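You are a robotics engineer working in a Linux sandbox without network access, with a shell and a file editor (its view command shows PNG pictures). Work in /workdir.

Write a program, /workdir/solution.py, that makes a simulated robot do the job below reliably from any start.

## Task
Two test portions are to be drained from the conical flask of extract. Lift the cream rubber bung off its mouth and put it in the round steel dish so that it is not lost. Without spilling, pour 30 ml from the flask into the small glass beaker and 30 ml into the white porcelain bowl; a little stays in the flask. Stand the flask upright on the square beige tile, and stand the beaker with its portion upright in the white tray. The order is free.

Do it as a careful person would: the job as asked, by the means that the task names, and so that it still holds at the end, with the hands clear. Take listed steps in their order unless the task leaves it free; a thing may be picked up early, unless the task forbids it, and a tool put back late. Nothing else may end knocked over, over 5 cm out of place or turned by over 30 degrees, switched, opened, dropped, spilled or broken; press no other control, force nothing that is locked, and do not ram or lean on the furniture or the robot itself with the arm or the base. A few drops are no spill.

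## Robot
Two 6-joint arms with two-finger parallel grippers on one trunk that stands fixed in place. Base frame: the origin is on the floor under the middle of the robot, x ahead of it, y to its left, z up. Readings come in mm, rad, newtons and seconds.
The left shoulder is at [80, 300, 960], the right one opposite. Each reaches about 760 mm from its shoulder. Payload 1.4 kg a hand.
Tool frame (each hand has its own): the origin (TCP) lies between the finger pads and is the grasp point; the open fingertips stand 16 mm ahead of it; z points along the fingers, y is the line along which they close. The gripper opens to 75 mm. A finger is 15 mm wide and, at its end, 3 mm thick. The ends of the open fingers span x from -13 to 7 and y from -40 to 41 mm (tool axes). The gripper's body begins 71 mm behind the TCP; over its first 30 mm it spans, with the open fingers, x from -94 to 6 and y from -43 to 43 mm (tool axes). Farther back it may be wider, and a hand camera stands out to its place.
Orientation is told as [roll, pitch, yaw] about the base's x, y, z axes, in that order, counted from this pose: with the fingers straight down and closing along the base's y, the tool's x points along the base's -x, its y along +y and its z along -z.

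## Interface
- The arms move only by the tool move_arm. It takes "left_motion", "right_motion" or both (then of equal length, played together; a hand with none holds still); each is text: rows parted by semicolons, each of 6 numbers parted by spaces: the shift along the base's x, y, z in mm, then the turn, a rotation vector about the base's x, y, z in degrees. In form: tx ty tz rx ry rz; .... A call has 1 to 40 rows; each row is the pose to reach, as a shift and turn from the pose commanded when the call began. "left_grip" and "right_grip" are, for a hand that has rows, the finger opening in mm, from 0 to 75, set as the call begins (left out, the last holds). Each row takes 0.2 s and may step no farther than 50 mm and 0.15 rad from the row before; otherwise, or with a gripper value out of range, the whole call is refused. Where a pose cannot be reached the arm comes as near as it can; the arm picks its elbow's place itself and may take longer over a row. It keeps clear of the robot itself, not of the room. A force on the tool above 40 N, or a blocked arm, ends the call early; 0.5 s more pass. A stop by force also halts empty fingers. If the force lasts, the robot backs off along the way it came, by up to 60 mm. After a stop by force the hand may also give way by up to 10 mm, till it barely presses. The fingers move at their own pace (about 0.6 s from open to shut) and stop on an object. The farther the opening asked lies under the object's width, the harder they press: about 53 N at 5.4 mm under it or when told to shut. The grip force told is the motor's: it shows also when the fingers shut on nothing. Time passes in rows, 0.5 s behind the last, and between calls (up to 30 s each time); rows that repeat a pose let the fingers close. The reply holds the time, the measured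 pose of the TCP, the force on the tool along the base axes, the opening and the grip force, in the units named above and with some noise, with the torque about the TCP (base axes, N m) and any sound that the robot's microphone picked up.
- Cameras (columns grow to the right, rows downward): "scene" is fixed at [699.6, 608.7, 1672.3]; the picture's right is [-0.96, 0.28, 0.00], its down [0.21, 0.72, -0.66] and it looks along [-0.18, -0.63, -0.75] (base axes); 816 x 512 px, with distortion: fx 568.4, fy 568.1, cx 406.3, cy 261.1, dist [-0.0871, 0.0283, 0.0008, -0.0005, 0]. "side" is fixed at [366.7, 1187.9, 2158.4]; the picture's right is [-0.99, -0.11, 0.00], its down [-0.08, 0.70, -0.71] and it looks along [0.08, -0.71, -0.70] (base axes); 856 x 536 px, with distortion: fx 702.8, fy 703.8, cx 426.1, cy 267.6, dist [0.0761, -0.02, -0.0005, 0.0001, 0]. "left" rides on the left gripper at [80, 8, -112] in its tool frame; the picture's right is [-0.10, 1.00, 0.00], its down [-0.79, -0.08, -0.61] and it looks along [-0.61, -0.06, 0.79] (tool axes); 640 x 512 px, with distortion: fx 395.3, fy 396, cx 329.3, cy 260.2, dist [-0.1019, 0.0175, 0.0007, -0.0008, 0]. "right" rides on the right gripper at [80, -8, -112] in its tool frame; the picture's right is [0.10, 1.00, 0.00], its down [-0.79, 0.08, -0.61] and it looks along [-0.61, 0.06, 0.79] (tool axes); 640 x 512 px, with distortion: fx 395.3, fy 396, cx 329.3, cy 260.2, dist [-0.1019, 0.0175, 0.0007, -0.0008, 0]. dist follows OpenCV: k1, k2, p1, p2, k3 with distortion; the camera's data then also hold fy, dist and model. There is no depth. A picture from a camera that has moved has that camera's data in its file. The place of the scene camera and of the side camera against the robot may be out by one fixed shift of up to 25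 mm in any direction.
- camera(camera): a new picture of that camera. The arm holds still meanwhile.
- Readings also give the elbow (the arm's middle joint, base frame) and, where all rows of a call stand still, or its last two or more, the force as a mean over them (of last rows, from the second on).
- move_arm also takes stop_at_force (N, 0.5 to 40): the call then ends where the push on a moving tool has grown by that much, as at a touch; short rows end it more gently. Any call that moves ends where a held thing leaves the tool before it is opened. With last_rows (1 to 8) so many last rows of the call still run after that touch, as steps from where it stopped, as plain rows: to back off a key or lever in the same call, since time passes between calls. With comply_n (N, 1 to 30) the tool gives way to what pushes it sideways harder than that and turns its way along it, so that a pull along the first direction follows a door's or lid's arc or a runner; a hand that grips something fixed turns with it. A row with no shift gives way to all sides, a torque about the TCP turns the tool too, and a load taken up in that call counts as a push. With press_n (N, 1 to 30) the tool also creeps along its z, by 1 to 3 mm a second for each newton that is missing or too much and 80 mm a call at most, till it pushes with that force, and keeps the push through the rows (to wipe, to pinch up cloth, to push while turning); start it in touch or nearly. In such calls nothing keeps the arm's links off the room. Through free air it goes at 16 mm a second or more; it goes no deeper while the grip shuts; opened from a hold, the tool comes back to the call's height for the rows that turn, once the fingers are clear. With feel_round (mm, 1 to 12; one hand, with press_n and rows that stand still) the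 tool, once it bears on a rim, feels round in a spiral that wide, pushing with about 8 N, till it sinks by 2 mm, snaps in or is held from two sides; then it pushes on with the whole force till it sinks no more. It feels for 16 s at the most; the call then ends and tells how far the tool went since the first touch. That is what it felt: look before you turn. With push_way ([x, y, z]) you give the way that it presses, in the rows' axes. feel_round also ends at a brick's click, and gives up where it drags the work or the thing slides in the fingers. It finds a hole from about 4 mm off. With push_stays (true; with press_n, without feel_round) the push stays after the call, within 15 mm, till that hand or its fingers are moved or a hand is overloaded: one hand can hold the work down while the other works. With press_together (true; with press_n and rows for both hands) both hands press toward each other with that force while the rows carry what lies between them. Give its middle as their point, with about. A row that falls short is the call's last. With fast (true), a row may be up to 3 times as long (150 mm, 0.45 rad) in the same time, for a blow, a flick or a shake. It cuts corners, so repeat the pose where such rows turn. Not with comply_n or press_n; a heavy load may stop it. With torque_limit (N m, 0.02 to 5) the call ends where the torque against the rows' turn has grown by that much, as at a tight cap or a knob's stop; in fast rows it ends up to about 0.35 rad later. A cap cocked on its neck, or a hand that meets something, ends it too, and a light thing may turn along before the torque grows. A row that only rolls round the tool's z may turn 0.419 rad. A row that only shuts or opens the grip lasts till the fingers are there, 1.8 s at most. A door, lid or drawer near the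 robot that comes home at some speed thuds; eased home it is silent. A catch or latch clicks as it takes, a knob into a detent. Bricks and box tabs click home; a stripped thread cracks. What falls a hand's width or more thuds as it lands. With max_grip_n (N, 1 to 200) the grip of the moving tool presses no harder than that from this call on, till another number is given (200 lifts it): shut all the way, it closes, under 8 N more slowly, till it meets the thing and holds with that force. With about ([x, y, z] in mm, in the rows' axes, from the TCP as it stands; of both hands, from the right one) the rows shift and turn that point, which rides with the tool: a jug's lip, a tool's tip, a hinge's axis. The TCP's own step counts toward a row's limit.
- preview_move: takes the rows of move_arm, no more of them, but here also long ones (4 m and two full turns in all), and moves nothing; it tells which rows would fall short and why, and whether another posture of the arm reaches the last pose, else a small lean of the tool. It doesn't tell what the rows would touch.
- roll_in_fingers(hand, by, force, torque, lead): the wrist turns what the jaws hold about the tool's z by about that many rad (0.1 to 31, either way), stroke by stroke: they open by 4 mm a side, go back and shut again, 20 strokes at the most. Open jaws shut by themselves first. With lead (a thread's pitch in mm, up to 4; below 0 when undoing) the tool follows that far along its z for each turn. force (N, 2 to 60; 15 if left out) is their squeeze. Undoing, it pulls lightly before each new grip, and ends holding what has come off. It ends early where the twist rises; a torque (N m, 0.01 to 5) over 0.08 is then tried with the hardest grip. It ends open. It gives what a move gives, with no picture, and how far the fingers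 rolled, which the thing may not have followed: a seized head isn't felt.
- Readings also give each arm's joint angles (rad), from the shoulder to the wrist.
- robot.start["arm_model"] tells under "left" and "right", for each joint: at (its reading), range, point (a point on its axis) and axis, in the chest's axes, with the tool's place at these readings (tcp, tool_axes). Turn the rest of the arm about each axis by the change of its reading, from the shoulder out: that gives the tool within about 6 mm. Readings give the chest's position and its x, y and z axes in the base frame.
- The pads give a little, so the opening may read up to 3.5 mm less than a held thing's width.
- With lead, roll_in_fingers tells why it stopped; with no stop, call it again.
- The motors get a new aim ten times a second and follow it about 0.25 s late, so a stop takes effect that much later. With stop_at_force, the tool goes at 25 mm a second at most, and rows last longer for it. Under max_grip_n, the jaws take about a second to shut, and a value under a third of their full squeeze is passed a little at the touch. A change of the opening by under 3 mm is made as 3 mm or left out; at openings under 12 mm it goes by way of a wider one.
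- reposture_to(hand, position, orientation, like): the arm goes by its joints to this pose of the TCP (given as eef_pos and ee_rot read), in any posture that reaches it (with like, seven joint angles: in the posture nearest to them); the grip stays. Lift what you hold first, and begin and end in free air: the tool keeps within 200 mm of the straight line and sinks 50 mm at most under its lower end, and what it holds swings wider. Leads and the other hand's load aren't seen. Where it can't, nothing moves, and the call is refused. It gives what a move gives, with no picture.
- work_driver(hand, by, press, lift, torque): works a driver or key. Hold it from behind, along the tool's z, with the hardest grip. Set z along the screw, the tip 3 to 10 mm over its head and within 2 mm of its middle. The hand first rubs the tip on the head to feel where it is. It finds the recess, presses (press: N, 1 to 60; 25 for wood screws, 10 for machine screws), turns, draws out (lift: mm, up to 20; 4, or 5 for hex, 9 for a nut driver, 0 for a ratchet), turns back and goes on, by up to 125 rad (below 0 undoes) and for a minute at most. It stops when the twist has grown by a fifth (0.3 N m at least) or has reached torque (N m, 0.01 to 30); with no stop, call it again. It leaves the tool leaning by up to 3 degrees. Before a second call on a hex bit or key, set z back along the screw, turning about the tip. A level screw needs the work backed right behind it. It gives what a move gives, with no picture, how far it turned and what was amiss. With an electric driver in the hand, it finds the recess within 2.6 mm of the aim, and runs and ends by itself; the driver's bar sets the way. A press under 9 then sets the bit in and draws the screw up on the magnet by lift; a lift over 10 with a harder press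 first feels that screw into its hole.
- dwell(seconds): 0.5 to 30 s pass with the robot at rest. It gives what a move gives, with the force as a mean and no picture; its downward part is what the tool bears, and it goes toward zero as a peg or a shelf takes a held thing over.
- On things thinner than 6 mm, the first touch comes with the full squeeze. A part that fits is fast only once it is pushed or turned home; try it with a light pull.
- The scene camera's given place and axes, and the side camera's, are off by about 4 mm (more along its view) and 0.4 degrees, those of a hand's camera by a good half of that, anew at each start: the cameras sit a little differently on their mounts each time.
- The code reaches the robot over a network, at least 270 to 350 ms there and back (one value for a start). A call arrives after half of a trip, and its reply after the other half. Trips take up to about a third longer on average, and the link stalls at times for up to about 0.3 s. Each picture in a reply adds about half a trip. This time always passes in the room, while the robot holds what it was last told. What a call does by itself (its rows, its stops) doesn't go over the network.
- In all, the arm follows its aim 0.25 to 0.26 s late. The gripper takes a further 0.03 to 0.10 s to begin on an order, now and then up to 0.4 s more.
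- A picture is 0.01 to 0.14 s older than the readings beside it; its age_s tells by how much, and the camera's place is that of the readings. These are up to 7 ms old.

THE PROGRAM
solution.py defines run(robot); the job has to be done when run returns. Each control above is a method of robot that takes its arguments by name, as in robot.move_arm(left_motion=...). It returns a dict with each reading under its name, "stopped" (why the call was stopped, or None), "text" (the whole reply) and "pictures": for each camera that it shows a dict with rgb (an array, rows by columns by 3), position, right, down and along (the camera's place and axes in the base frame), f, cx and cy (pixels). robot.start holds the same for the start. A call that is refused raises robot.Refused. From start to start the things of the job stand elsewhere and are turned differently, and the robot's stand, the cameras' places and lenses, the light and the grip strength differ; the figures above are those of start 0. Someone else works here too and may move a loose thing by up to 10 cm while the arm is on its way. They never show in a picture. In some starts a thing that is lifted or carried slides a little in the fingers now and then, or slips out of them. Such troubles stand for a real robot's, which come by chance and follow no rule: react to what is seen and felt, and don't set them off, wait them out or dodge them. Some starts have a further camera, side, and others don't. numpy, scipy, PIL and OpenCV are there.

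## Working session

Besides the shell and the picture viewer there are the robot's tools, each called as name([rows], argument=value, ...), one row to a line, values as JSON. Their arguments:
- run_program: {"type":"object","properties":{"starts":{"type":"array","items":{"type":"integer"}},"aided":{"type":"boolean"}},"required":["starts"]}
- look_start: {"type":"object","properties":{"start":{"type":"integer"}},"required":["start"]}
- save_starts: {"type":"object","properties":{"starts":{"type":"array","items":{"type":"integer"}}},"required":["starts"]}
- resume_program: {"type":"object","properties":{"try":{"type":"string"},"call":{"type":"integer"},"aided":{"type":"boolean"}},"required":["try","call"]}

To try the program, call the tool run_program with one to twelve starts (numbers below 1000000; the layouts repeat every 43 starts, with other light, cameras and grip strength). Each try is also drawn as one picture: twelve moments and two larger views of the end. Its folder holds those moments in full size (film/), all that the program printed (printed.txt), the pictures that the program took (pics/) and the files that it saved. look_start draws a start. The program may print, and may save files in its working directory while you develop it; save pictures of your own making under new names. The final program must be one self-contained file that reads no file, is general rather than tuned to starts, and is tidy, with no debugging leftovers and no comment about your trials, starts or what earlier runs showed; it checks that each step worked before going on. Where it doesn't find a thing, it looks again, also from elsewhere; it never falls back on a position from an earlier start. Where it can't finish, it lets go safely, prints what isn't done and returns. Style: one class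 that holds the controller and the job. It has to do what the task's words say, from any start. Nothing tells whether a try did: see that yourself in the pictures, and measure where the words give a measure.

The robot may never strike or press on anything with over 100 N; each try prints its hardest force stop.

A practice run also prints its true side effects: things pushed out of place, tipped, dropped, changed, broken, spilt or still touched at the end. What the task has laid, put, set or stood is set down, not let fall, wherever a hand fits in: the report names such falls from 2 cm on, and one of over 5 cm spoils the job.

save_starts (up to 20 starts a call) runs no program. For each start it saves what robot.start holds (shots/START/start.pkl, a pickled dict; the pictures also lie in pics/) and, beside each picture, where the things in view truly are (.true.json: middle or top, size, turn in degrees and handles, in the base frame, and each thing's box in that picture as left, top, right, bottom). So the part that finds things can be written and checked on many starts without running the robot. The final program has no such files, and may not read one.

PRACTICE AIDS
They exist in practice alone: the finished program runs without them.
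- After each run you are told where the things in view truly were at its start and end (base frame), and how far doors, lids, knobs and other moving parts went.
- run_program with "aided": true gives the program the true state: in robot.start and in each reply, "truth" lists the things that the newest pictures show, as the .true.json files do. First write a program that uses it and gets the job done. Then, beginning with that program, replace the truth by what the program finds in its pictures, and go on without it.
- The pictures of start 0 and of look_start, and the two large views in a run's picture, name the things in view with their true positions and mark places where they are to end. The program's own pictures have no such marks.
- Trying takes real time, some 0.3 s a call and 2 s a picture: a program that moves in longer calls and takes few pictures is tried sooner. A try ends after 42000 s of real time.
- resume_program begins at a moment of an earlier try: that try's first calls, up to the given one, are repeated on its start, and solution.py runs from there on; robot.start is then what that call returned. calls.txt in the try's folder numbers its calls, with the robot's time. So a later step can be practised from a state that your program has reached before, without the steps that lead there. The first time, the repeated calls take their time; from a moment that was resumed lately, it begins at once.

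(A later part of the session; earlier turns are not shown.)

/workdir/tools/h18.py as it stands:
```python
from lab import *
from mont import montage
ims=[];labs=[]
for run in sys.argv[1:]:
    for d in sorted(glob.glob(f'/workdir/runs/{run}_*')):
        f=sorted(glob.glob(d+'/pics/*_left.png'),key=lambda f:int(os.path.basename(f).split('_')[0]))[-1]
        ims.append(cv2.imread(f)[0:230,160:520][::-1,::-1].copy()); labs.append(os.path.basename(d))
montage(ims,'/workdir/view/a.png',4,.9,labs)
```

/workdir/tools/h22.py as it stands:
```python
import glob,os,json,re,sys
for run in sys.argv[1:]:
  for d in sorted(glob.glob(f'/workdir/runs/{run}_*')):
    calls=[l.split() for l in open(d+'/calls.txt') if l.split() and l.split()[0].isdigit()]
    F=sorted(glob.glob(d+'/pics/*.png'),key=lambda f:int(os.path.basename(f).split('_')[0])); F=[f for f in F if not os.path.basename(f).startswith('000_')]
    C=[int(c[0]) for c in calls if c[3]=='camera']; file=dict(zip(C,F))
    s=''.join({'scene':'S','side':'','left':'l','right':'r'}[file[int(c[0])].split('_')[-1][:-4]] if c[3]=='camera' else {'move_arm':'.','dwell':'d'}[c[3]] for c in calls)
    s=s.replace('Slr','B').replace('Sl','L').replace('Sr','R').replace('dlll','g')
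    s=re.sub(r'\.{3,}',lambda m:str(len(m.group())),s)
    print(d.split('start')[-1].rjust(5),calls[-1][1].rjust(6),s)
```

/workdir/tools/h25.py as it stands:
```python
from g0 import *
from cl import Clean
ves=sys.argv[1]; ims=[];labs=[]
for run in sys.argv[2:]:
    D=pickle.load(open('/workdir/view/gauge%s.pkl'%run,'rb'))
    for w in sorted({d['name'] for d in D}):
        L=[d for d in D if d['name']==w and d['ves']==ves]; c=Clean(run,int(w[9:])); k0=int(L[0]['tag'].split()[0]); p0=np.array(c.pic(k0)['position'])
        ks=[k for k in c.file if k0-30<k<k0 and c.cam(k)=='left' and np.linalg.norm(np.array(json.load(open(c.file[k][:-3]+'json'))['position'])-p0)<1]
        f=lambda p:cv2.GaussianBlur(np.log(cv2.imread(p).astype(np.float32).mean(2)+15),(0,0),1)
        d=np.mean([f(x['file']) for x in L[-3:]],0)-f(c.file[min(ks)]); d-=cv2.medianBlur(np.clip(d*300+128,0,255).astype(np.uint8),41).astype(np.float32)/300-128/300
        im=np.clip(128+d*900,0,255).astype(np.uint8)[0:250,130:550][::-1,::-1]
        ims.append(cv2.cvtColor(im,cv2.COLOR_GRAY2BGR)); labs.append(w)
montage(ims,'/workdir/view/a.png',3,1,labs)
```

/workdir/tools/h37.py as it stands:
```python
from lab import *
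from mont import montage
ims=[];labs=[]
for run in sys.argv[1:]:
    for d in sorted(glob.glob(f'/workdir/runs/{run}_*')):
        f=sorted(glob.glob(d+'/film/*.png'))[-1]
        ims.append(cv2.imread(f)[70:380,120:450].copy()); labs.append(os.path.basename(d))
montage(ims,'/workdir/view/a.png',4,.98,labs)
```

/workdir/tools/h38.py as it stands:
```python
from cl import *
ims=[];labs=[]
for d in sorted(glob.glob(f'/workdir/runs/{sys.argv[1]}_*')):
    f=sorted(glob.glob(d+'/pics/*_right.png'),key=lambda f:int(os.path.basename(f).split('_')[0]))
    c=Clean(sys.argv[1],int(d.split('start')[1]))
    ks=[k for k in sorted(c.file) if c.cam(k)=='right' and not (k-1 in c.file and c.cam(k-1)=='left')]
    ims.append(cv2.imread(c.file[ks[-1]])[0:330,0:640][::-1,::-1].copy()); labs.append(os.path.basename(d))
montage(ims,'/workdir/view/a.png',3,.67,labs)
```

run_program(starts=[63843,10613,886293,461606,523509,261884,590942,724760,328397,290484,981290,150885], aided=false)

```text
start 63843: the program ran to its end; ended at 466 s after 310 calls; force stops 0; side effects: none; picture: runs/040_start63843/film.png
truly, at the start (base frame, mm): rubber bung middle [733.0, 137.0, 939.0], turned -111.0 degrees; steel weighing dish middle [515.0, -14.0, 805.0], turned -75.0 degrees; conical flask middle [733.0, 136.0, 857.0], turned -111.0 degrees; small beaker middle [482.0, 289.0, 824.0], turned -32.0 degrees; evaporating dish middle [480.0, 179.0, 805.0], turned 103.0 degrees; cooling tile middle [707.0, -41.0, 794.0], turned -40.0 degrees; enamel tray middle [738.0, 390.0, 799.0], turned 2.0 degrees; moisture analyser power switch middle [676.0, 590.0, 833.0], turned to -0.0 degrees (shut 0.0, open 24.0); moisture analyser stop key middle [697.0, 595.0, 865.0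], slid to -0.0 (shut 0.0, open 3.0); weighing right drawer middle [625.0, 132.0, 576.0], slid to 0.0 (shut 0.0, open 360.0); moisture analyser start key middle [720.0, 595.0, 865.0], slid to -0.0 (shut 0.0, open 3.0); weighing left drawer middle [625.0, 527.0, 576.0], slid to 0.0 (shut 0.0, open 360.0)
truly, at the end (base frame, mm): rubber bung middle [507.0, -12.0, 805.0], turned -131.0 degrees; steel weighing dish middle [516.0, -15.0, 805.0], turned -75.0 degrees; conical flask middle [709.0, -43.0, 869.0], turned -86.0 degrees; small beaker middle [726.0, 400.0, 828.0], turned -22.0 degrees; evaporating dish middle [480.0, 179.0, 805.0], turned 103.0 degrees; cooling tile middle [707.0, -41.0, 794.0], turned -40.0 degrees; enamel tray middle [738.0, 390.0, 799.0], turned 2.0 degrees
truly, parts that move: moisture analyser power switch turns from 0 (shut) to 24 (open) degrees: -0 at the start, -0 to -0 on the way, -0 at the end; moisture analyser stop key slides from 0 (shut) to 3 (open) mm: -0 at the start, -0 to -0 on the way, -0 at the end; weighing right drawer slides from 0 (shut) to 360 (open) mm: 0 at the start, 0 to 0 on the way, 0 at the end; moisture analyser start key slides from 0 (shut) to 3 (open) mm: -0 at the start, -0 to -0 on the way, -0 at the end; weighing left drawer slides from 0 (shut) to 360 (open) mm: 0 at the start, 0 to 0 on the way, 0 at the end; moisture analyser lid turns from 0 (shut) to 85 (open) degrees: -0 at the start, -0 to -0 on the way, -0 at the end
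done, with 31 ml in the beaker and 27 ml in the bowl

start 10613: the program ran to its end; ended at 626 s after 375 calls; force stops 0; side effects: none; picture: runs/040_start10613/film.png
truly, at the start (base frame, mm): rubber bung middle [750.0, 52.0, 939.0], turned -8.0 degrees; steel weighing dish middle [535.0, -204.0, 805.0], turned 48.0 degrees; conical flask middle [751.0, 52.0, 857.0], turned -8.0 degrees; small beaker middle [646.0, 106.0, 824.0], turned 127.0 degrees; evaporating dish middle [623.0, -14.0, 805.0], turned 12.0 degrees; cooling tile middle [727.0, -180.0, 794.0], turned 167.0 degrees; enamel tray middle [595.0, 298.0, 799.0], turned 94.0 degrees; moisture analyser power switch middle [726.0, 390.0, 833.0], turned to -0.0 degrees (shut 0.0, open 24.0); moisture analyser stop key middle [747.0, 395.0, 865.0], slid to -0.0 (shut 0.0, open 3.0); moisture analyser start key middle [770.0, 395.0, 865.0], slid to -0.0 (shut 0.0, open 3.0); weighing left drawer middle [675.0, 327.0, 576.0], slid to 0.0 (shut 0.0, open 360.0)
truly, at the end (base frame, mm): rubber bung middle [524.0, -208.0, 805.0], turned -24.0 degrees; steel weighing dish middle [535.0, -204.0, 805.0], turned 48.0 degrees; conical flask middle [725.0, -179.0, 869.0], turned -27.0 degrees; small beaker middle [598.0, 300.0, 828.0], turned 144.0 degrees; evaporating dish middle [624.0, -14.0, 805.0], turned 11.0 degrees; cooling tile middle [727.0, -180.0, 794.0], turned 167.0 degrees; enamel tray middle [595.0, 298.0, 799.0], turned 94.0 degrees
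truly, parts that move: moisture analyser power switch turns from 0 (shut) to 24 (open) degrees: -0 at the start, -0 to -0 on the way, -0 at the end; moisture analyser stop key slides from 0 (shut) to 3 (open) mm: -0 at the start, -0 to -0 on the way, -0 at the end; moisture analyser start key slides from 0 (shut) to 3 (open) mm: -0 at the start, -0 to -0 on the way, -0 at the end; weighing left drawer slides from 0 (shut) to 360 (open) mm: 0 at the start, 0 to 0 on the way, 0 at the end; weighing right drawer slides from 0 (shut) to 360 (open) mm: 0 at the start, 0 to 0 on the way, 0 at the end; moisture analyser lid turns from 0 (shut) to 85 (open) degrees: -0 at the start, -0 to -0 on the way, -0 at the end
done, with 29 ml in the beaker and 30 ml in the bowl

start 886293: the program ran to its end; ended at 415 s after 255 calls; force stops 0; side effects: none; picture: runs/040_start886293/film.png
truly, at the start (base frame, mm): rubber bung middle [715.0, -6.0, 939.0], turned -82.0 degrees; steel weighing dish middle [506.0, -185.0, 805.0], turned -150.0 degrees; conical flask middle [715.0, -7.0, 857.0], turned -81.0 degrees; small beaker middle [601.0, 56.0, 824.0], turned -129.0 degrees; evaporating dish middle [485.0, -27.0, 805.0], turned -90.0 degrees; cooling tile middle [683.0, -168.0, 794.0], turned -152.0 degrees; enamel tray middle [596.0, 235.0, 799.0], turned -178.0 degrees; moisture analyser power switch middle [676.0, 390.0, 833.0], turned to -0.0 degrees (shut 0.0, open 24.0); moisture analyser stop key middle [697.0, 395.0, 865.0], slid to -0.0 (shut 0.0, open 3.0); moisture analyser start key middle [720.0, 395.0, 865.0], slid to -0.0 (shut 0.0, open 3.0); weighing left drawer middle [625.0, 327.0, 576.0], slid to 0.0 (shut 0.0, open 360.0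)
truly, at the end (base frame, mm): rubber bung middle [497.0, -188.0, 805.0], turned -95.0 degrees; steel weighing dish middle [506.0, -185.0, 805.0], turned -150.0 degrees; conical flask middle [682.0, -168.0, 869.0], turned -93.0 degrees; small beaker middle [601.0, 238.0, 828.0], turned -112.0 degrees; evaporating dish middle [485.0, -27.0, 805.0], turned -90.0 degrees; cooling tile middle [683.0, -168.0, 794.0], turned -152.0 degrees; enamel tray middle [596.0, 235.0, 799.0], turned -179.0 degrees; moisture analyser power switch middle [676.0, 390.0, 833.0], turned to -0.0 degrees (shut 0.0, open 24.0); moisture analyser stop key middle [697.0, 395.0, 865.0], slid to -0.0 (shut 0.0, open 3.0); moisture analyser start key middle [720.0, 395.0, 865.0], slid to -0.0 (shut 0.0, open 3.0)
truly, parts that move: moisture analyser power switch turns from 0 (shut) to 24 (open) degrees: -0 at the start, -0 to -0 on the way, -0 at the end; moisture analyser stop key slides from 0 (shut) to 3 (open) mm: -0 at the start, -0 to -0 on the way, -0 at the end; moisture analyser start key slides from 0 (shut) to 3 (open) mm: -0 at the start, -0 to -0 on the way, -0 at the end; weighing left drawer slides from 0 (shut) to 360 (open) mm: 0 at the start, 0 to 0 on the way, 0 at the end; weighing right drawer slides from 0 (shut) to 360 (open) mm: 0 at the start, 0 to 0 on the way, 0 at the end; moisture analyser lid turns from 0 (shut) to 85 (open) degrees: -0 at the start, -0 to -0 on the way, -0 at the end
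done, with 29 ml in the beaker and 30 ml in the bowl

start 461606: the program ran to its end; ended at 424 s after 269 calls; force stops 0; side effects: none; picture: runs/040_start461606/film.png
truly, at the start (base frame, mm): rubber bung middle [696.0, -9.0, 939.0], turned -161.0 degrees; steel weighing dish middle [490.0, -151.0, 805.0], turned -63.0 degrees; conical flask middle [695.0, -9.0, 857.0], turned -161.0 degrees; small beaker middle [518.0, 63.0, 824.0], turned -81.0 degrees; evaporating dish middle [510.0, -30.0, 805.0], turned 0.0 degrees; cooling tile middle [691.0, -166.0, 794.0], turned -173.0 degrees; enamel tray middle [688.0, 215.0, 799.0], turned 178.0 degrees; moisture analyser power switch middle [676.0, 390.0, 833.0], turned to -0.0 degrees (shut 0.0, open 24.0); moisture analyser stop key middle [697.0, 395.0, 865.0], slid to -0.0 (shut 0.0, open 3.0); moisture analyser start key middle [720.0, 395.0, 865.0], slid to -0.0 (shut 0.0, open 3.0); weighing left drawer middle [625.0, 327.0, 576.0], slid to 0.0 (shut 0.0, open 360.0); weighing right drawer middle [625.0, -68.0, 576.0], slid to 0.0 (shut 0.0, open 360.0); field soil clod middle [581.0, 700.0, 801.0], turned 10.0 degrees
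truly, at the end (base frame, mm): rubber bung middle [484.0, -153.0, 805.0], turned -163.0 degrees; steel weighing dish middle [490.0, -151.0, 805.0], turned -63.0 degrees; conical flask middle [693.0, -166.0, 869.0], turned -173.0 degrees; small beaker middle [687.0, 228.0, 828.0], turned -90.0 degrees; evaporating dish middle [510.0, -30.0, 805.0], turned 0.0 degrees; cooling tile middle [691.0, -166.0, 794.0], turned -173.0 degrees; enamel tray middle [688.0, 215.0, 799.0], turned 178.0 degrees; moisture analyser power switch middle [676.0, 390.0, 833.0], turned to -0.0 degrees (shut 0.0, open 24.0); moisture analyser stop key middle [697.0, 395.0, 865.0], slid to -0.0 (shut 0.0, open 3.0); moisture analyser start key middle [720.0, 395.0, 865.0], slid to -0.0 (shut 0.0, open 3.0)
truly, parts that move: moisture analyser power switch turns from 0 (shut) to 24 (open) degrees: -0 at the start, -0 to -0 on the way, -0 at the end; moisture analyser stop key slides from 0 (shut) to 3 (open) mm: -0 at the start, -0 to -0 on the way, -0 at the end; moisture analyser start key slides from 0 (shut) to 3 (open) mm: -0 at the start, -0 to -0 on the way, -0 at the end; weighing left drawer slides from 0 (shut) to 360 (open) mm: 0 at the start, 0 to 0 on the way, 0 at the end; weighing right drawer slides from 0 (shut) to 360 (open) mm: 0 at the start, 0 to 0 on the way, 0 at the end; moisture analyser lid turns from 0 (shut) to 85 (open) degrees: -0 at the start, -0 to -0 on the way, -0 at the end
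done, with 28 ml in the beaker and 33 ml in the bowl

start 523509: the program ran to its end; ended at 409 s after 250 calls; force stops 0; side effects: none; picture: runs/040_start523509/film.png
truly, at the start (base frame, mm): rubber bung middle [644.0, -75.0, 939.0], turned 43.0 degrees; steel weighing dish middle [475.0, -328.0, 805.0], turned 87.0 degrees; conical flask middle [645.0, -74.0, 857.0], turned 44.0 degrees; small beaker middle [506.0, 11.0, 824.0], turned -167.0 degrees; evaporating dish middle [492.0, -85.0, 805.0], turned -99.0 degrees; cooling tile middle [644.0, -233.0, 794.0], turned 79.0 degrees; enamel tray middle [650.0, 170.0, 799.0], turned 0.0 degrees; moisture analyser power switch middle [676.0, 340.0, 833.0], turned to -0.0 degrees (shut 0.0, open 24.0); moisture analyser stop key middle [697.0, 345.0, 865.0], slid to -0.0 (shut 0.0, open 3.0); moisture analyser start key middle [720.0, 345.0, 865.0], slid to -0.0 (shut 0.0, open 3.0); weighing left drawer middle [625.0, 277.0, 576.0], slid to 0.0 (shut 0.0, open 360.0); field soil clod middle [581.0, 650.0, 801.0], turned 10.0 degrees; moisture tin middle [580.0, 650.0, 802.0], turned -90.0 degrees; weighing right drawer middle [625.0, -118.0, 576.0], slid to 0.0 (shut 0.0, open 360.0)
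truly, at the end (base frame, mm): rubber bung middle [468.0, -329.0, 805.0], turned 17.0 degrees; steel weighing dish middle [475.0, -328.0, 805.0], turned 87.0 degrees; conical flask middle [644.0, -231.0, 869.0], turned 30.0 degrees; small beaker middle [652.0, 185.0, 828.0], turned 170.0 degrees; evaporating dish middle [492.0, -85.0, 805.0], turned -99.0 degrees; cooling tile middle [644.0, -233.0, 794.0], turned 79.0 degrees; enamel tray middle [650.0, 170.0, 799.0], turned 0.0 degrees; moisture analyser power switch middle [676.0, 340.0, 833.0], turned to -0.0 degrees (shut 0.0, open 24.0); moisture analyser stop key middle [697.0, 345.0, 865.0], slid to -0.0 (shut 0.0, open 3.0); moisture analyser start key middle [720.0, 345.0, 865.0], slid to -0.0 (shut 0.0, open 3.0)
truly, parts that move: moisture analyser power switch turns from 0 (shut) to 24 (open) degrees: -0 at the start, -0 to -0 on the way, -0 at the end; moisture analyser stop key slides from 0 (shut) to 3 (open) mm: -0 at the start, -0 to -0 on the way, -0 at the end; moisture analyser start key slides from 0 (shut) to 3 (open) mm: -0 at the start, -0 to -0 on the way, -0 at the end; weighing left drawer slides from 0 (shut) to 360 (open) mm: 0 at the start, 0 to 0 on the way, 0 at the end; weighing right drawer slides from 0 (shut) to 360 (open) mm: 0 at the start, 0 to 0 on the way, 0 at the end; moisture analyser lid turns from 0 (shut) to 85 (open) degrees: -0 at the start, -0 to -0 on the way, -0 at the end
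done, with 29 ml in the beaker and 31 ml in the bowl

start 261884: the program ran to its end; ended at 421 s after 261 calls; force stops 0; side effects: none; picture: runs/040_start261884/film.png
truly, at the start (base frame, mm): rubber bung middle [690.0, 24.0, 939.0], turned -64.0 degrees; steel weighing dish middle [566.0, -187.0, 805.0], turned -18.0 degrees; conical flask middle [691.0, 23.0, 857.0], turned -64.0 degrees; small beaker middle [558.0, 113.0, 824.0], turned -129.0 degrees; evaporating dish middle [552.0, 2.0, 805.0], turned -114.0 degrees; cooling tile middle [755.0, -153.0, 794.0], turned 133.0 degrees; enamel tray middle [700.0, 270.0, 799.0], turned 0.0 degrees; moisture analyser power switch middle [726.0, 440.0, 833.0], turned to -0.0 degrees (shut 0.0, open 24.0); moisture analyser stop key middle [747.0, 445.0, 865.0], slid to -0.0 (shut 0.0, open 3.0); moisture analyser start key middle [770.0, 445.0, 865.0], slid to -0.0 (shut 0.0, open 3.0); weighing left drawer middle [675.0, 377.0, 576.0], slid to 0.0 (shut 0.0, open 360.0)
truly, at the end (base frame, mm): rubber bung middle [559.0, -190.0, 805.0], turned -78.0 degrees; steel weighing dish middle [566.0, -187.0, 805.0], turned -18.0 degrees; conical flask middle [757.0, -146.0, 869.0], turned -94.0 degrees; small beaker middle [701.0, 305.0, 828.0], turned -138.0 degrees; evaporating dish middle [552.0, 2.0, 805.0], turned -114.0 degrees; cooling tile middle [755.0, -153.0, 794.0], turned 133.0 degrees; enamel tray middle [700.0, 270.0, 799.0], turned 0.0 degrees
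truly, parts that move: moisture analyser power switch turns from 0 (shut) to 24 (open) degrees: -0 at the start, -0 to -0 on the way, -0 at the end; moisture analyser stop key slides from 0 (shut) to 3 (open) mm: -0 at the start, -0 to -0 on the way, -0 at the end; moisture analyser start key slides from 0 (shut) to 3 (open) mm: -0 at the start, -0 to -0 on the way, -0 at the end; weighing left drawer slides from 0 (shut) to 360 (open) mm: 0 at the start, 0 to 0 on the way, 0 at the end; weighing right drawer slides from 0 (shut) to 360 (open) mm: 0 at the start, 0 to 0 on the way, 0 at the end; moisture analyser lid turns from 0 (shut) to 85 (open) degrees: -0 at the start, -0 to -0 on the way, -0 at the end
done, with 30 ml in the beaker and 32 ml in the bowl

start 590942: the program ran to its end; ended at 421 s after 272 calls; force stops 0; side effects: none; picture: runs/040_start590942/film.png
truly, at the start (base frame, mm): rubber bung middle [661.0, 33.0, 939.0], turned -164.0 degrees; steel weighing dish middle [484.0, -161.0, 805.0], turned -19.0 degrees; conical flask middle [660.0, 33.0, 857.0], turned -164.0 degrees; small beaker middle [511.0, 71.0, 824.0], turned 8.0 degrees; evaporating dish middle [485.0, -39.0, 805.0], turned -108.0 degrees; cooling tile middle [706.0, -152.0, 794.0], turned -133.0 degrees; enamel tray middle [650.0, 220.0, 799.0], turned 0.0 degrees; moisture analyser power switch middle [676.0, 390.0, 833.0], turned to -0.0 degrees (shut 0.0, open 24.0); moisture analyser stop key middle [697.0, 395.0, 865.0], slid to -0.0 (shut 0.0, open 3.0); moisture analyser start key middle [720.0, 395.0, 865.0], slid to -0.0 (shut 0.0, open 3.0); weighing left drawer middle [625.0, 327.0, 576.0], slid to 0.0 (shut 0.0, open 360.0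); weighing right drawer middle [625.0, -68.0, 576.0], slid to 0.0 (shut 0.0, open 360.0)
truly, at the end (base frame, mm): rubber bung middle [474.0, -166.0, 805.0], turned -175.0 degrees; steel weighing dish middle [484.0, -162.0, 805.0], turned -19.0 degrees; conical flask middle [707.0, -154.0, 869.0], turned -177.0 degrees; small beaker middle [652.0, 222.0, 828.0], turned 28.0 degrees; evaporating dish middle [485.0, -39.0, 805.0], turned -108.0 degrees; cooling tile middle [706.0, -152.0, 794.0], turned -133.0 degrees; enamel tray middle [650.0, 220.0, 799.0], turned 0.0 degrees; moisture analyser power switch middle [676.0, 390.0, 833.0], turned to -0.0 degrees (shut 0.0, open 24.0); moisture analyser stop key middle [697.0, 395.0, 865.0], slid to -0.0 (shut 0.0, open 3.0); moisture analyser start key middle [720.0, 395.0, 865.0], slid to -0.0 (shut 0.0, open 3.0)
truly, parts that move: moisture analyser power switch turns from 0 (shut) to 24 (open) degrees: -0 at the start, -0 to -0 on the way, -0 at the end; moisture analyser stop key slides from 0 (shut) to 3 (open) mm: -0 at the start, -0 to -0 on the way, -0 at the end; moisture analyser start key slides from 0 (shut) to 3 (open) mm: -0 at the start, -0 to -0 on the way, -0 at the end; weighing left drawer slides from 0 (shut) to 360 (open) mm: 0 at the start, 0 to 0 on the way, 0 at the end; weighing right drawer slides from 0 (shut) to 360 (open) mm: 0 at the start, 0 to 0 on the way, 0 at the end; moisture analyser lid turns from 0 (shut) to 85 (open) degrees: -0 at the start, -0 to -0 on the way, -0 at the end
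done, with 31 ml in the beaker and 33 ml in the bowl

start 724760: the program ran to its end; ended at 552 s after 348 calls; force stops 0; side effects: none; picture: runs/040_start724760/film.png
truly, at the start (base frame, mm): rubber bung middle [730.0, 96.0, 939.0], turned 13.0 degrees; steel weighing dish middle [538.0, -98.0, 805.0], turned 99.0 degrees; conical flask middle [731.0, 96.0, 857.0], turned 13.0 degrees; small beaker middle [589.0, 126.0, 824.0], turned -36.0 degrees; evaporating dish middle [570.0, 19.0, 805.0], turned -23.0 degrees; cooling tile middle [687.0, -148.0, 794.0], turned 1.0 degrees; enamel tray middle [650.0, 270.0, 799.0], turned 0.0 degrees; moisture analyser power switch middle [676.0, 440.0, 833.0], turned to -0.0 degrees (shut 0.0, open 24.0); moisture analyser stop key middle [697.0, 445.0, 865.0], slid to -0.0 (shut 0.0, open 3.0); moisture analyser start key middle [720.0, 445.0, 865.0], slid to -0.0 (shut 0.0, open 3.0); weighing left drawer middle [625.0, 377.0, 576.0], slid to 0.0 (shut 0.0, open 360.0)
truly, at the end (base frame, mm): rubber bung middle [531.0, -98.0, 805.0], turned -12.0 degrees; steel weighing dish middle [538.0, -99.0, 805.0], turned 99.0 degrees; conical flask middle [691.0, -148.0, 869.0], turned 27.0 degrees; small beaker middle [654.0, 271.0, 828.0], turned -21.0 degrees; evaporating dish middle [570.0, 19.0, 805.0], turned -23.0 degrees; cooling tile middle [687.0, -148.0, 794.0], turned 1.0 degrees; enamel tray middle [650.0, 270.0, 799.0], turned 0.0 degrees; moisture analyser power switch middle [676.0, 440.0, 833.0], turned to -0.0 degrees (shut 0.0, open 24.0); moisture analyser stop key middle [697.0, 445.0, 865.0], slid to -0.0 (shut 0.0, open 3.0)
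truly, parts that move: moisture analyser power switch turns from 0 (shut) to 24 (open) degrees: -0 at the start, -0 to -0 on the way, -0 at the end; moisture analyser stop key slides from 0 (shut) to 3 (open) mm: -0 at the start, -0 to -0 on the way, -0 at the end; moisture analyser start key slides from 0 (shut) to 3 (open) mm: -0 at the start, -0 to -0 on the way, -0 at the end; weighing left drawer slides from 0 (shut) to 360 (open) mm: 0 at the start, 0 to 0 on the way, 0 at the end; weighing right drawer slides from 0 (shut) to 360 (open) mm: 0 at the start, 0 to 0 on the way, 0 at the end; moisture analyser lid turns from 0 (shut) to 85 (open) degrees: -0 at the start, -0 to -0 on the way, -0 at the end
done, with 31 ml in the beaker and 30 ml in the bowl

start 328397: the program ran to its end; ended at 411 s after 264 calls; force stops 0; side effects: none; picture: runs/040_start328397/film.png
truly, at the start (base frame, mm): rubber bung middle [713.0, -12.0, 939.0], turned 95.0 degrees; steel weighing dish middle [531.0, -231.0, 805.0], turned -150.0 degrees; conical flask middle [713.0, -11.0, 857.0], turned 95.0 degrees; small beaker middle [605.0, 61.0, 824.0], turned -150.0 degrees; evaporating dish middle [571.0, -68.0, 805.0], turned -175.0 degrees; cooling tile middle [740.0, -266.0, 794.0], turned -91.0 degrees; enamel tray middle [732.0, 232.0, 799.0], turned 6.0 degrees; moisture analyser power switch middle [726.0, 390.0, 833.0], turned to -0.0 degrees (shut 0.0, open 24.0); moisture analyser stop key middle [747.0, 395.0, 865.0], slid to -0.0 (shut 0.0, open 3.0); moisture analyser start key middle [770.0, 395.0, 865.0], slid to -0.0 (shut 0.0, open 3.0); weighing left drawer middle [675.0, 327.0, 576.0], slid to 0.0 (shut 0.0, open 360.0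)
truly, at the end (base frame, mm): rubber bung middle [527.0, -231.0, 805.0], turned 78.0 degrees; steel weighing dish middle [531.0, -231.0, 805.0], turned -150.0 degrees; conical flask middle [743.0, -266.0, 869.0], turned 44.0 degrees; small beaker middle [697.0, 229.0, 828.0], turned -133.0 degrees; evaporating dish middle [571.0, -68.0, 805.0], turned -175.0 degrees; cooling tile middle [740.0, -266.0, 794.0], turned -91.0 degrees; enamel tray middle [732.0, 232.0, 799.0], turned 6.0 degrees
truly, parts that move: moisture analyser power switch turns from 0 (shut) to 24 (open) degrees: -0 at the start, -0 to -0 on the way, -0 at the end; moisture analyser stop key slides from 0 (shut) to 3 (open) mm: -0 at the start, -0 to -0 on the way, -0 at the end; moisture analyser start key slides from 0 (shut) to 3 (open) mm: -0 at the start, -0 to -0 on the way, -0 at the end; weighing left drawer slides from 0 (shut) to 360 (open) mm: 0 at the start, 0 to 0 on the way, 0 at the end; weighing right drawer slides from 0 (shut) to 360 (open) mm: 0 at the start, 0 to 0 on the way, 0 at the end; moisture analyser lid turns from 0 (shut) to 85 (open) degrees: -0 at the start, -0 to -0 on the way, -0 at the end
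done, with 30 ml in the beaker and 28 ml in the bowl

start 290484: the program ran to its end; ended at 438 s after 268 calls; force stops 0; side effects: none; picture: runs/040_start290484/film.png
truly, at the start (base frame, mm): rubber bung middle [607.0, 8.0, 939.0], turned -8.0 degrees; steel weighing dish middle [491.0, -231.0, 805.0], turned 160.0 degrees; conical flask middle [608.0, 8.0, 857.0], turned -8.0 degrees; small beaker middle [486.0, 33.0, 824.0], turned -159.0 degrees; evaporating dish middle [497.0, -67.0, 805.0], turned -92.0 degrees; cooling tile middle [662.0, -247.0, 794.0], turned 169.0 degrees; enamel tray middle [682.0, 177.0, 799.0], turned -174.0 degrees; moisture analyser power switch middle [676.0, 340.0, 833.0], turned to -0.0 degrees (shut 0.0, open 24.0); moisture analyser stop key middle [697.0, 345.0, 865.0], slid to -0.0 (shut 0.0, open 3.0); moisture analyser start key middle [720.0, 345.0, 865.0], slid to -0.0 (shut 0.0, open 3.0); weighing left drawer middle [625.0, 277.0, 576.0], slid to 0.0 (shut 0.0, open 360.0); field soil clod middle [581.0, 650.0, 801.0], turned 10.0 degrees; moisture tin middle [580.0, 650.0, 802.0], turned -90.0 degrees; weighing right drawer middle [625.0, -118.0, 576.0], slid to 0.0 (shut 0.0, open 360.0)
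truly, at the end (base frame, mm): rubber bung middle [488.0, -230.0, 805.0], turned -31.0 degrees; steel weighing dish middle [493.0, -230.0, 805.0], turned 159.0 degrees; conical flask middle [664.0, -250.0, 869.0], turned -31.0 degrees; small beaker middle [683.0, 173.0, 828.0], turned 177.0 degrees; evaporating dish middle [497.0, -67.0, 805.0], turned -92.0 degrees; cooling tile middle [662.0, -247.0, 794.0], turned 169.0 degrees; enamel tray middle [682.0, 177.0, 799.0], turned -174.0 degrees; moisture analyser power switch middle [676.0, 340.0, 833.0], turned to -0.0 degrees (shut 0.0, open 24.0); moisture analyser stop key middle [697.0, 345.0, 865.0], slid to -0.0 (shut 0.0, open 3.0); moisture analyser start key middle [720.0, 345.0, 865.0], slid to -0.0 (shut 0.0, open 3.0)
truly, parts that move: moisture analyser power switch turns from 0 (shut) to 24 (open) degrees: -0 at the start, -0 to -0 on the way, -0 at the end; moisture analyser stop key slides from 0 (shut) to 3 (open) mm: -0 at the start, -0 to -0 on the way, -0 at the end; moisture analyser start key slides from 0 (shut) to 3 (open) mm: -0 at the start, -0 to -0 on the way, -0 at the end; weighing left drawer slides from 0 (shut) to 360 (open) mm: 0 at the start, 0 to 0 on the way, 0 at the end; weighing right drawer slides from 0 (shut) to 360 (open) mm: 0 at the start, 0 to 0 on the way, 0 at the end; moisture analyser lid turns from 0 (shut) to 85 (open) degrees: -0 at the start, -0 to -0 on the way, -0 at the end
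done, with 31 ml in the beaker and 31 ml in the bowl

start 981290: the program ran to its end; ended at 474 s after 308 calls; force stops 0; side effects: none; picture: runs/040_start981290/film.png
truly, at the start (base frame, mm): rubber bung middle [760.0, -5.0, 939.0], turned 67.0 degrees; steel weighing dish middle [505.0, -260.0, 805.0], turned 11.0 degrees; conical flask middle [761.0, -4.0, 857.0], turned 67.0 degrees; small beaker middle [552.0, 59.0, 824.0], turned -104.0 degrees; evaporating dish middle [480.0, -57.0, 805.0], turned -5.0 degrees; cooling tile middle [677.0, -178.0, 794.0], turned -75.0 degrees; enamel tray middle [528.0, 277.0, 799.0], turned -81.0 degrees; moisture analyser power switch middle [676.0, 390.0, 833.0], turned to -0.0 degrees (shut 0.0, open 24.0); moisture analyser stop key middle [697.0, 395.0, 865.0], slid to -0.0 (shut 0.0, open 3.0); moisture analyser start key middle [720.0, 395.0, 865.0], slid to -0.0 (shut 0.0, open 3.0); weighing left drawer middle [625.0, 327.0, 576.0], slid to 0.0 (shut 0.0, open 360.0); weighing right drawer middle [625.0, -68.0, 576.0], slid to 0.0 (shut 0.0, open 360.0)
truly, at the end (base frame, mm): rubber bung middle [500.0, -262.0, 805.0], turned 48.0 degrees; steel weighing dish middle [505.0, -260.0, 805.0], turned 10.0 degrees; conical flask middle [681.0, -177.0, 869.0], turned 54.0 degrees; small beaker middle [539.0, 280.0, 828.0], turned -83.0 degrees; evaporating dish middle [480.0, -57.0, 805.0], turned -5.0 degrees; cooling tile middle [677.0, -178.0, 794.0], turned -75.0 degrees; enamel tray middle [528.0, 277.0, 799.0], turned -81.0 degrees; moisture analyser power switch middle [676.0, 390.0, 833.0], turned to -0.0 degrees (shut 0.0, open 24.0); moisture analyser stop key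 middle [697.0, 395.0, 865.0], slid to -0.0 (shut 0.0, open 3.0); moisture analyser start key middle [720.0, 395.0, 865.0], slid to -0.0 (shut 0.0, open 3.0)
truly, parts that move: moisture analyser power switch turns from 0 (shut) to 24 (open) degrees: -0 at the start, -0 to -0 on the way, -0 at the end; moisture analyser stop key slides from 0 (shut) to 3 (open) mm: -0 at the start, -0 to -0 on the way, -0 at the end; moisture analyser start key slides from 0 (shut) to 3 (open) mm: -0 at the start, -0 to -0 on the way, -0 at the end; weighing left drawer slides from 0 (shut) to 360 (open) mm: 0 at the start, 0 to 0 on the way, 0 at the end; weighing right drawer slides from 0 (shut) to 360 (open) mm: 0 at the start, 0 to 0 on the way, 0 at the end; moisture analyser lid turns from 0 (shut) to 85 (open) degrees: -0 at the start, -0 to -0 on the way, -0 at the end
done, with 30 ml in the beaker and 29 ml in the bowl

start 150885: the program ran to its end; ended at 418 s after 253 calls; force stops 0; side effects: none; picture: runs/040_start150885/film.png
truly, at the start (base frame, mm): rubber bung middle [671.0, 21.0, 939.0], turned 90.0 degrees; steel weighing dish middle [513.0, -128.0, 805.0], turned 92.0 degrees; conical flask middle [671.0, 22.0, 857.0], turned 90.0 degrees; small beaker middle [571.0, 74.0, 824.0], turned 107.0 degrees; evaporating dish middle [510.0, -30.0, 805.0], turned 0.0 degrees; cooling tile middle [681.0, -257.0, 794.0], turned -27.0 degrees; enamel tray middle [650.0, 220.0, 799.0], turned 0.0 degrees; moisture analyser power switch middle [676.0, 390.0, 833.0], turned to -0.0 degrees (shut 0.0, open 24.0); moisture analyser stop key middle [697.0, 395.0, 865.0], slid to -0.0 (shut 0.0, open 3.0); moisture analyser start key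 middle [720.0, 395.0, 865.0], slid to -0.0 (shut 0.0, open 3.0); weighing left drawer middle [625.0, 327.0, 576.0], slid to 0.0 (shut 0.0, open 360.0); field soil clod middle [581.0, 700.0, 801.0], turned 10.0 degrees; moisture tin middle [580.0, 700.0, 802.0], turned -90.0 degrees; weighing right drawer middle [625.0, -68.0, 576.0], slid to 0.0 (shut 0.0, open 360.0)
truly, at the end (base frame, mm): rubber bung middle [517.0, -128.0, 805.0], turned 84.0 degrees; steel weighing dish middle [516.0, -126.0, 805.0], turned 92.0 degrees; conical flask middle [684.0, -258.0, 869.0], turned 51.0 degrees; small beaker middle [651.0, 219.0, 828.0], turned 124.0 degrees; evaporating dish middle [510.0, -30.0, 805.0], turned 0.0 degrees; cooling tile middle [681.0, -257.0, 794.0], turned -27.0 degrees; enamel tray middle [650.0, 220.0, 799.0], turned 0.0 degrees; moisture analyser power switch middle [676.0, 390.0, 833.0], turned to -0.0 degrees (shut 0.0, open 24.0); moisture analyser stop key middle [697.0, 395.0, 865.0], slid to -0.0 (shut 0.0, open 3.0); moisture analyser start key middle [720.0, 395.0, 865.0], slid to -0.0 (shut 0.0, open 3.0)
truly, parts that move: moisture analyser power switch turns from 0 (shut) to 24 (open) degrees: -0 at the start, -0 to -0 on the way, -0 at the end; moisture analyser stop key slides from 0 (shut) to 3 (open) mm: -0 at the start, -0 to -0 on the way, -0 at the end; moisture analyser start key slides from 0 (shut) to 3 (open) mm: -0 at the start, -0 to -0 on the way, -0 at the end; weighing left drawer slides from 0 (shut) to 360 (open) mm: 0 at the start, 0 to 0 on the way, 0 at the end; weighing right drawer slides from 0 (shut) to 360 (open) mm: 0 at the start, 0 to 0 on the way, 0 at the end; moisture analyser lid turns from 0 (shut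) to 85 (open) degrees: -0 at the start, -0 to -0 on the way, -0 at the end
done, with 31 ml in the beaker and 32 ml in the bowl
```

save_starts(starts=[886293,461606,523509,261884,590942,724760,328397,290484,981290,150885])

```text
shots/886293: start.pkl, pics/000_scene.true.json, pics/000_right.true.json, pics/000_left.true.json, pics/000_side.true.json
shots/461606: start.pkl, pics/000_scene.true.json, pics/000_right.true.json, pics/000_left.true.json, pics/000_side.true.json
shots/523509: start.pkl, pics/000_scene.true.json, pics/000_right.true.json, pics/000_left.true.json, pics/000_side.true.json
shots/261884: start.pkl, pics/000_scene.true.json, pics/000_right.true.json, pics/000_left.true.json, pics/000_side.true.json
shots/590942: start.pkl, pics/000_scene.true.json, pics/000_right.true.json, pics/000_left.true.json, pics/000_side.true.json
shots/724760: start.pkl, pics/000_scene.true.json, pics/000_right.true.json, pics/000_left.true.json, pics/000_side.true.json
shots/328397: start.pkl, pics/000_scene.true.json, pics/000_right.true.json, pics/000_left.true.json, pics/000_side.true.json
shots/290484: start.pkl, pics/000_scene.true.json, pics/000_right.true.json, pics/000_left.true.json, pics/000_side.true.json
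shots/981290: start.pkl, pics/000_scene.true.json, pics/000_right.true.json, pics/000_left.true.json, pics/000_side.true.json
shots/150885: start.pkl, pics/000_scene.true.json, pics/000_right.true.json, pics/000_left.true.json, pics/000_side.true.json
```

```bash
cd /workdir/tools && export OMP_NUM_THREADS=1 OPENBLAS_NUM_THREADS=1; cp ../solution.py solution_040.py; cp -r ../src src_040; python h37.py 040 && cp ../view/a.png ../view/end040.png; python h38.py 040 && cp ../view/a.png ../view/flask040.png; python h18.py 040 && cp ../view/a.png ../view/tray040.png; python h25.py beaker 040 && cp ../view/a.png ../view/dropsb040.png; python h25.py bowl 040 && cp ../view/a.png ../view/dropsw040.png; python h22.py 040; python c6.py 040
```

```text
10613  625.7 ..B..B..BB.L.B.B.B5B.B.B5L.B.L.B.B.B7B.B.B5L..R.B.B.B3B.B.B6R.R.B.B.B4B.B.B.B.B..g.g.g.g.g.g.g..g..B.B.B.B..g.g.g.g.g..g..B.B5R..L.B.B.B3B.B.B6L.
150885  418.1 ..B.R.B.B.B3B.B.B6R.R.B.B.B3B.B.B.B.B..g.g.g.g.g.g..g..B.B.B.B..g.g.g.g.g..g..B.B5R..L.B.B.B3B.B.B6L.
261884  421.2 ..B.R.B.B.B6B.B.B6R.R.B.B.B3B.B.B.B.B..g.g.g.g.g.g..g..B.B.B.B..g.g.g.g.g.g..g..B.B6R..L.B.B.B3B.B.B5L.
290484  437.6 ..B.R.B.B.B3B.B.B7R.R.B.B.B5B.B.B.B.B..g.g.g.g.g.g.g..g..B.B.B.B..g.g.g.g.g.g..g..B.B7R..L.B.B.B3B.B.B6L.
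328397  410.4 ..B.R.B.B.B3B.B.B8R.R.B.B.B8B.B.B.B.B..g.g.g.g.g..g..B.B.B.B..g.g.g.g.g.g..g..B.B5R..L.B.B.B6B.B.B7L.
461606  424.3 ..B.R.B.B.B3B.B.B7R.R.B.B.B4B.B.B.B.B..g.g.g.g.g..g..B.B.B.B..g.g.g.g.g.g.g.g..g..B.B5R..L.B.B.B6B.B.B7L.
523509  408.7 ..B.R.B.B.B4B.B.B7R.R.B.B.B3B.B.B.B.B..g.g.g.g.g..g..B.B.B.B..g.g.g.g.g..g..B.B5R..L.B.B.B3B.B.B6L.
590942  421.1 ..B.R.B.B.B6B.B.B8R.R.B.B.B7B.B.B.B.B..g.g.g.g.g.g..g..B.B.B.B..g.g.g.g.g.g.g..g..B.B5R..L.B.B.B4B.B.B5L.
63843  465.5 ..B.L.B.B.B4B.B.B6L.B.L.B.B.B3B.B.B6L..R.B.B.B8B.B.B.B.B..g.g.g.g.g.g..g..B.B.B.B..g.g.g.g.g..g..B.B5R..L.B.B.B4B.B.B5L.
724760  552.3 ..B.L.B.B.B4B.B.B8L.B.L.B.B.B3BB.B5L.B.L.B.B.B3B.B.B5L..R.B.B.B3B.B.B.B.B..g.g.g.g.g..g..B.B.B.B..g.g.g.g.g..g..B.B5R..L.B.B.B3B.B.B5L.
886293  415.0 ..B.R.B.B.B3B.B.B7R.R.B.B.B4B.B.B.B.B..g.g.g.g.g..g..B.B.B.B..g.g.g.g.g.g..g..B.B5R..L.B.B.B4B.B.B5L.
981290  474.2 ..BB.R.B.B.B6B.B.B5R..R.B.B.B3B.B.B7R.R.B.B.B3B.B.B.B.B..g.g.g.g.g.g..g..B.B.B.B..g.g.g.g.g..g..B.B5R..L.B.B.B6B.B.B5L.
10613 refind True
10613 beaker d349 e38: R0 0 0 | 43 0 0 | 21 25 23 | 26 26 27 | 25 25 25 | 26 26 25 | 30 30 30 | R29 29 29 | 
10613 bowl d346 e41: R6 5 8 | 20 19 18 | 21 21 21 | 23 26 25 | 29 29 29 | R30 30 30 | 
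150885 beaker d317 e33: R0 0 0 | 0 0 0 | 15 15 15 | 24 23 23 | 29 30 29 | 33 33 33 | R31 31 31 | 
150885 bowl d318 e47: R0 0 0 | 7 6 7 | 18 17 17 | 21 23 21 | 25 30 29 | R31 32 32 | 
261884 beaker d353 e33: R0 0 0 | 0 0 38 | 21 22 20 | 26 27 27 | 28 28 28 | 32 32 33 | R30 30 31 | 
261884 bowl d350 e47: R0 0 0 | 8 14 7 | 20 18 20 | 19 22 22 | 24 24 25 | 28 29 34 | R32 32 32 | 
290484 beaker d350 e37: R0 0 0 | 16 0 0 | 21 19 25 | 25 27 27 | 29 29 29 | 28 28 28 | 31 31 31 | R31 31 31 | 
290484 bowl d379 e41: R0 0 0 | 21 0 0 | 11 11 10 | 19 22 20 | 25 24 25 | 32 32 31 | R31 31 32 | 
328397 beaker d358 e38: R0 0 0 | 0 0 0 | 21 21 21 | 26 26 26 | 31 31 31 | R30 30 30 | 
328397 bowl d423 e47: R5 0 7 | 12 18 11 | 19 18 24 | 25 24 24 | 27 26 29 | 28 29 27 | R28 28 28 | 
461606 beaker d349 e32: R0 0 0 | 26 15 16 | 20 23 23 | 27 28 28 | 30 30 30 | R28 28 28 | 
461606 bowl d315 e47: R0 0 0 | 0 0 8 | 7 7 9 | 17 16 19 | 22 21 23 | 27 26 26 | 27 25 27 | 34 35 35 | R33 33 33 | 
523509 beaker d347 e37: R0 0 0 | 0 15 16 | 20 20 20 | 23 23 23 | 30 30 30 | R29 29 29 | 
523509 bowl d376 e41: R0 0 0 | 10 9 9 | 18 20 22 | 21 24 24 | 27 29 27 | R31 31 31 | 
590942 beaker d417 e37: R0 0 0 | 0 0 0 | 22 23 24 | 28 28 28 | 26 26 26 | 30 30 31 | R31 31 31 | 
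590942 bowl d342 e47: R0 0 0 | 3 11 4 | 14 13 15 | 21 20 20 | 24 24 24 | 25 26 25 | 36 37 36 | R33 33 33 | 
63843 beaker d294 e38: R0 0 0 | 0 0 0 | 19 19 18 | 26 26 26 | 29 29 29 | 31 32 32 | R31 31 31 | 
63843 bowl d326 e48: R0 0 0 | 3 2 5 | 15 15 17 | 18 18 17 | 26 23 25 | R27 27 28 | 
724760 beaker d353 e37: R0 0 0 | 15 13 0 | 22 22 21 | 28 27 28 | 30 31 30 | R30 31 31 | 
724760 bowl d351 e47: R0 0 0 | 2 5 5 | 10 12 11 | 22 22 23 | 26 27 26 | R30 29 30 | 
886293 beaker d350 e38: R0 0 0 | 0 0 0 | 19 19 18 | 27 27 27 | 31 31 31 | R29 29 29 | 
886293 bowl d323 e46: R14 12 0 | 6 6 5 | 16 15 16 | 19 20 21 | 26 23 26 | 29 29 31 | R30 30 31 | 
981290 beaker d355 e34: R0 0 0 | 0 0 0 | 23 23 28 | 26 25 25 | 27 28 28 | 31 31 31 | R30 30 30 | 
981290 bowl d321 e47: R0 0 0 | 2 2 4 | 10 15 12 | 18 20 20 | 27 27 28 | R29 29 29 | Traceback (most recent call last):
  File "/workdir/tools/h25.py", line 5, in <module>
    D=pickle.load(open('/workdir/view/gauge%s.pkl'%run,'rb'))
                  ~~~~^^^^^^^^^^^^^^^^^^^^^^^^^^^^^^^^^^^^^^
FileNotFoundError: [Errno 2] No such file or directory: '/workdir/view/gauge040.pkl'
Traceback (most recent call last):
  File "/workdir/tools/h25.py", line 5, in <module>
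    D=pickle.load(open('/workdir/view/gauge%s.pkl'%run,'rb'))
                  ~~~~^^^^^^^^^^^^^^^^^^^^^^^^^^^^^^^^^^^^^^
FileNotFoundError: [Errno 2] No such file or directory: '/workdir/view/gauge040.pkl'
```

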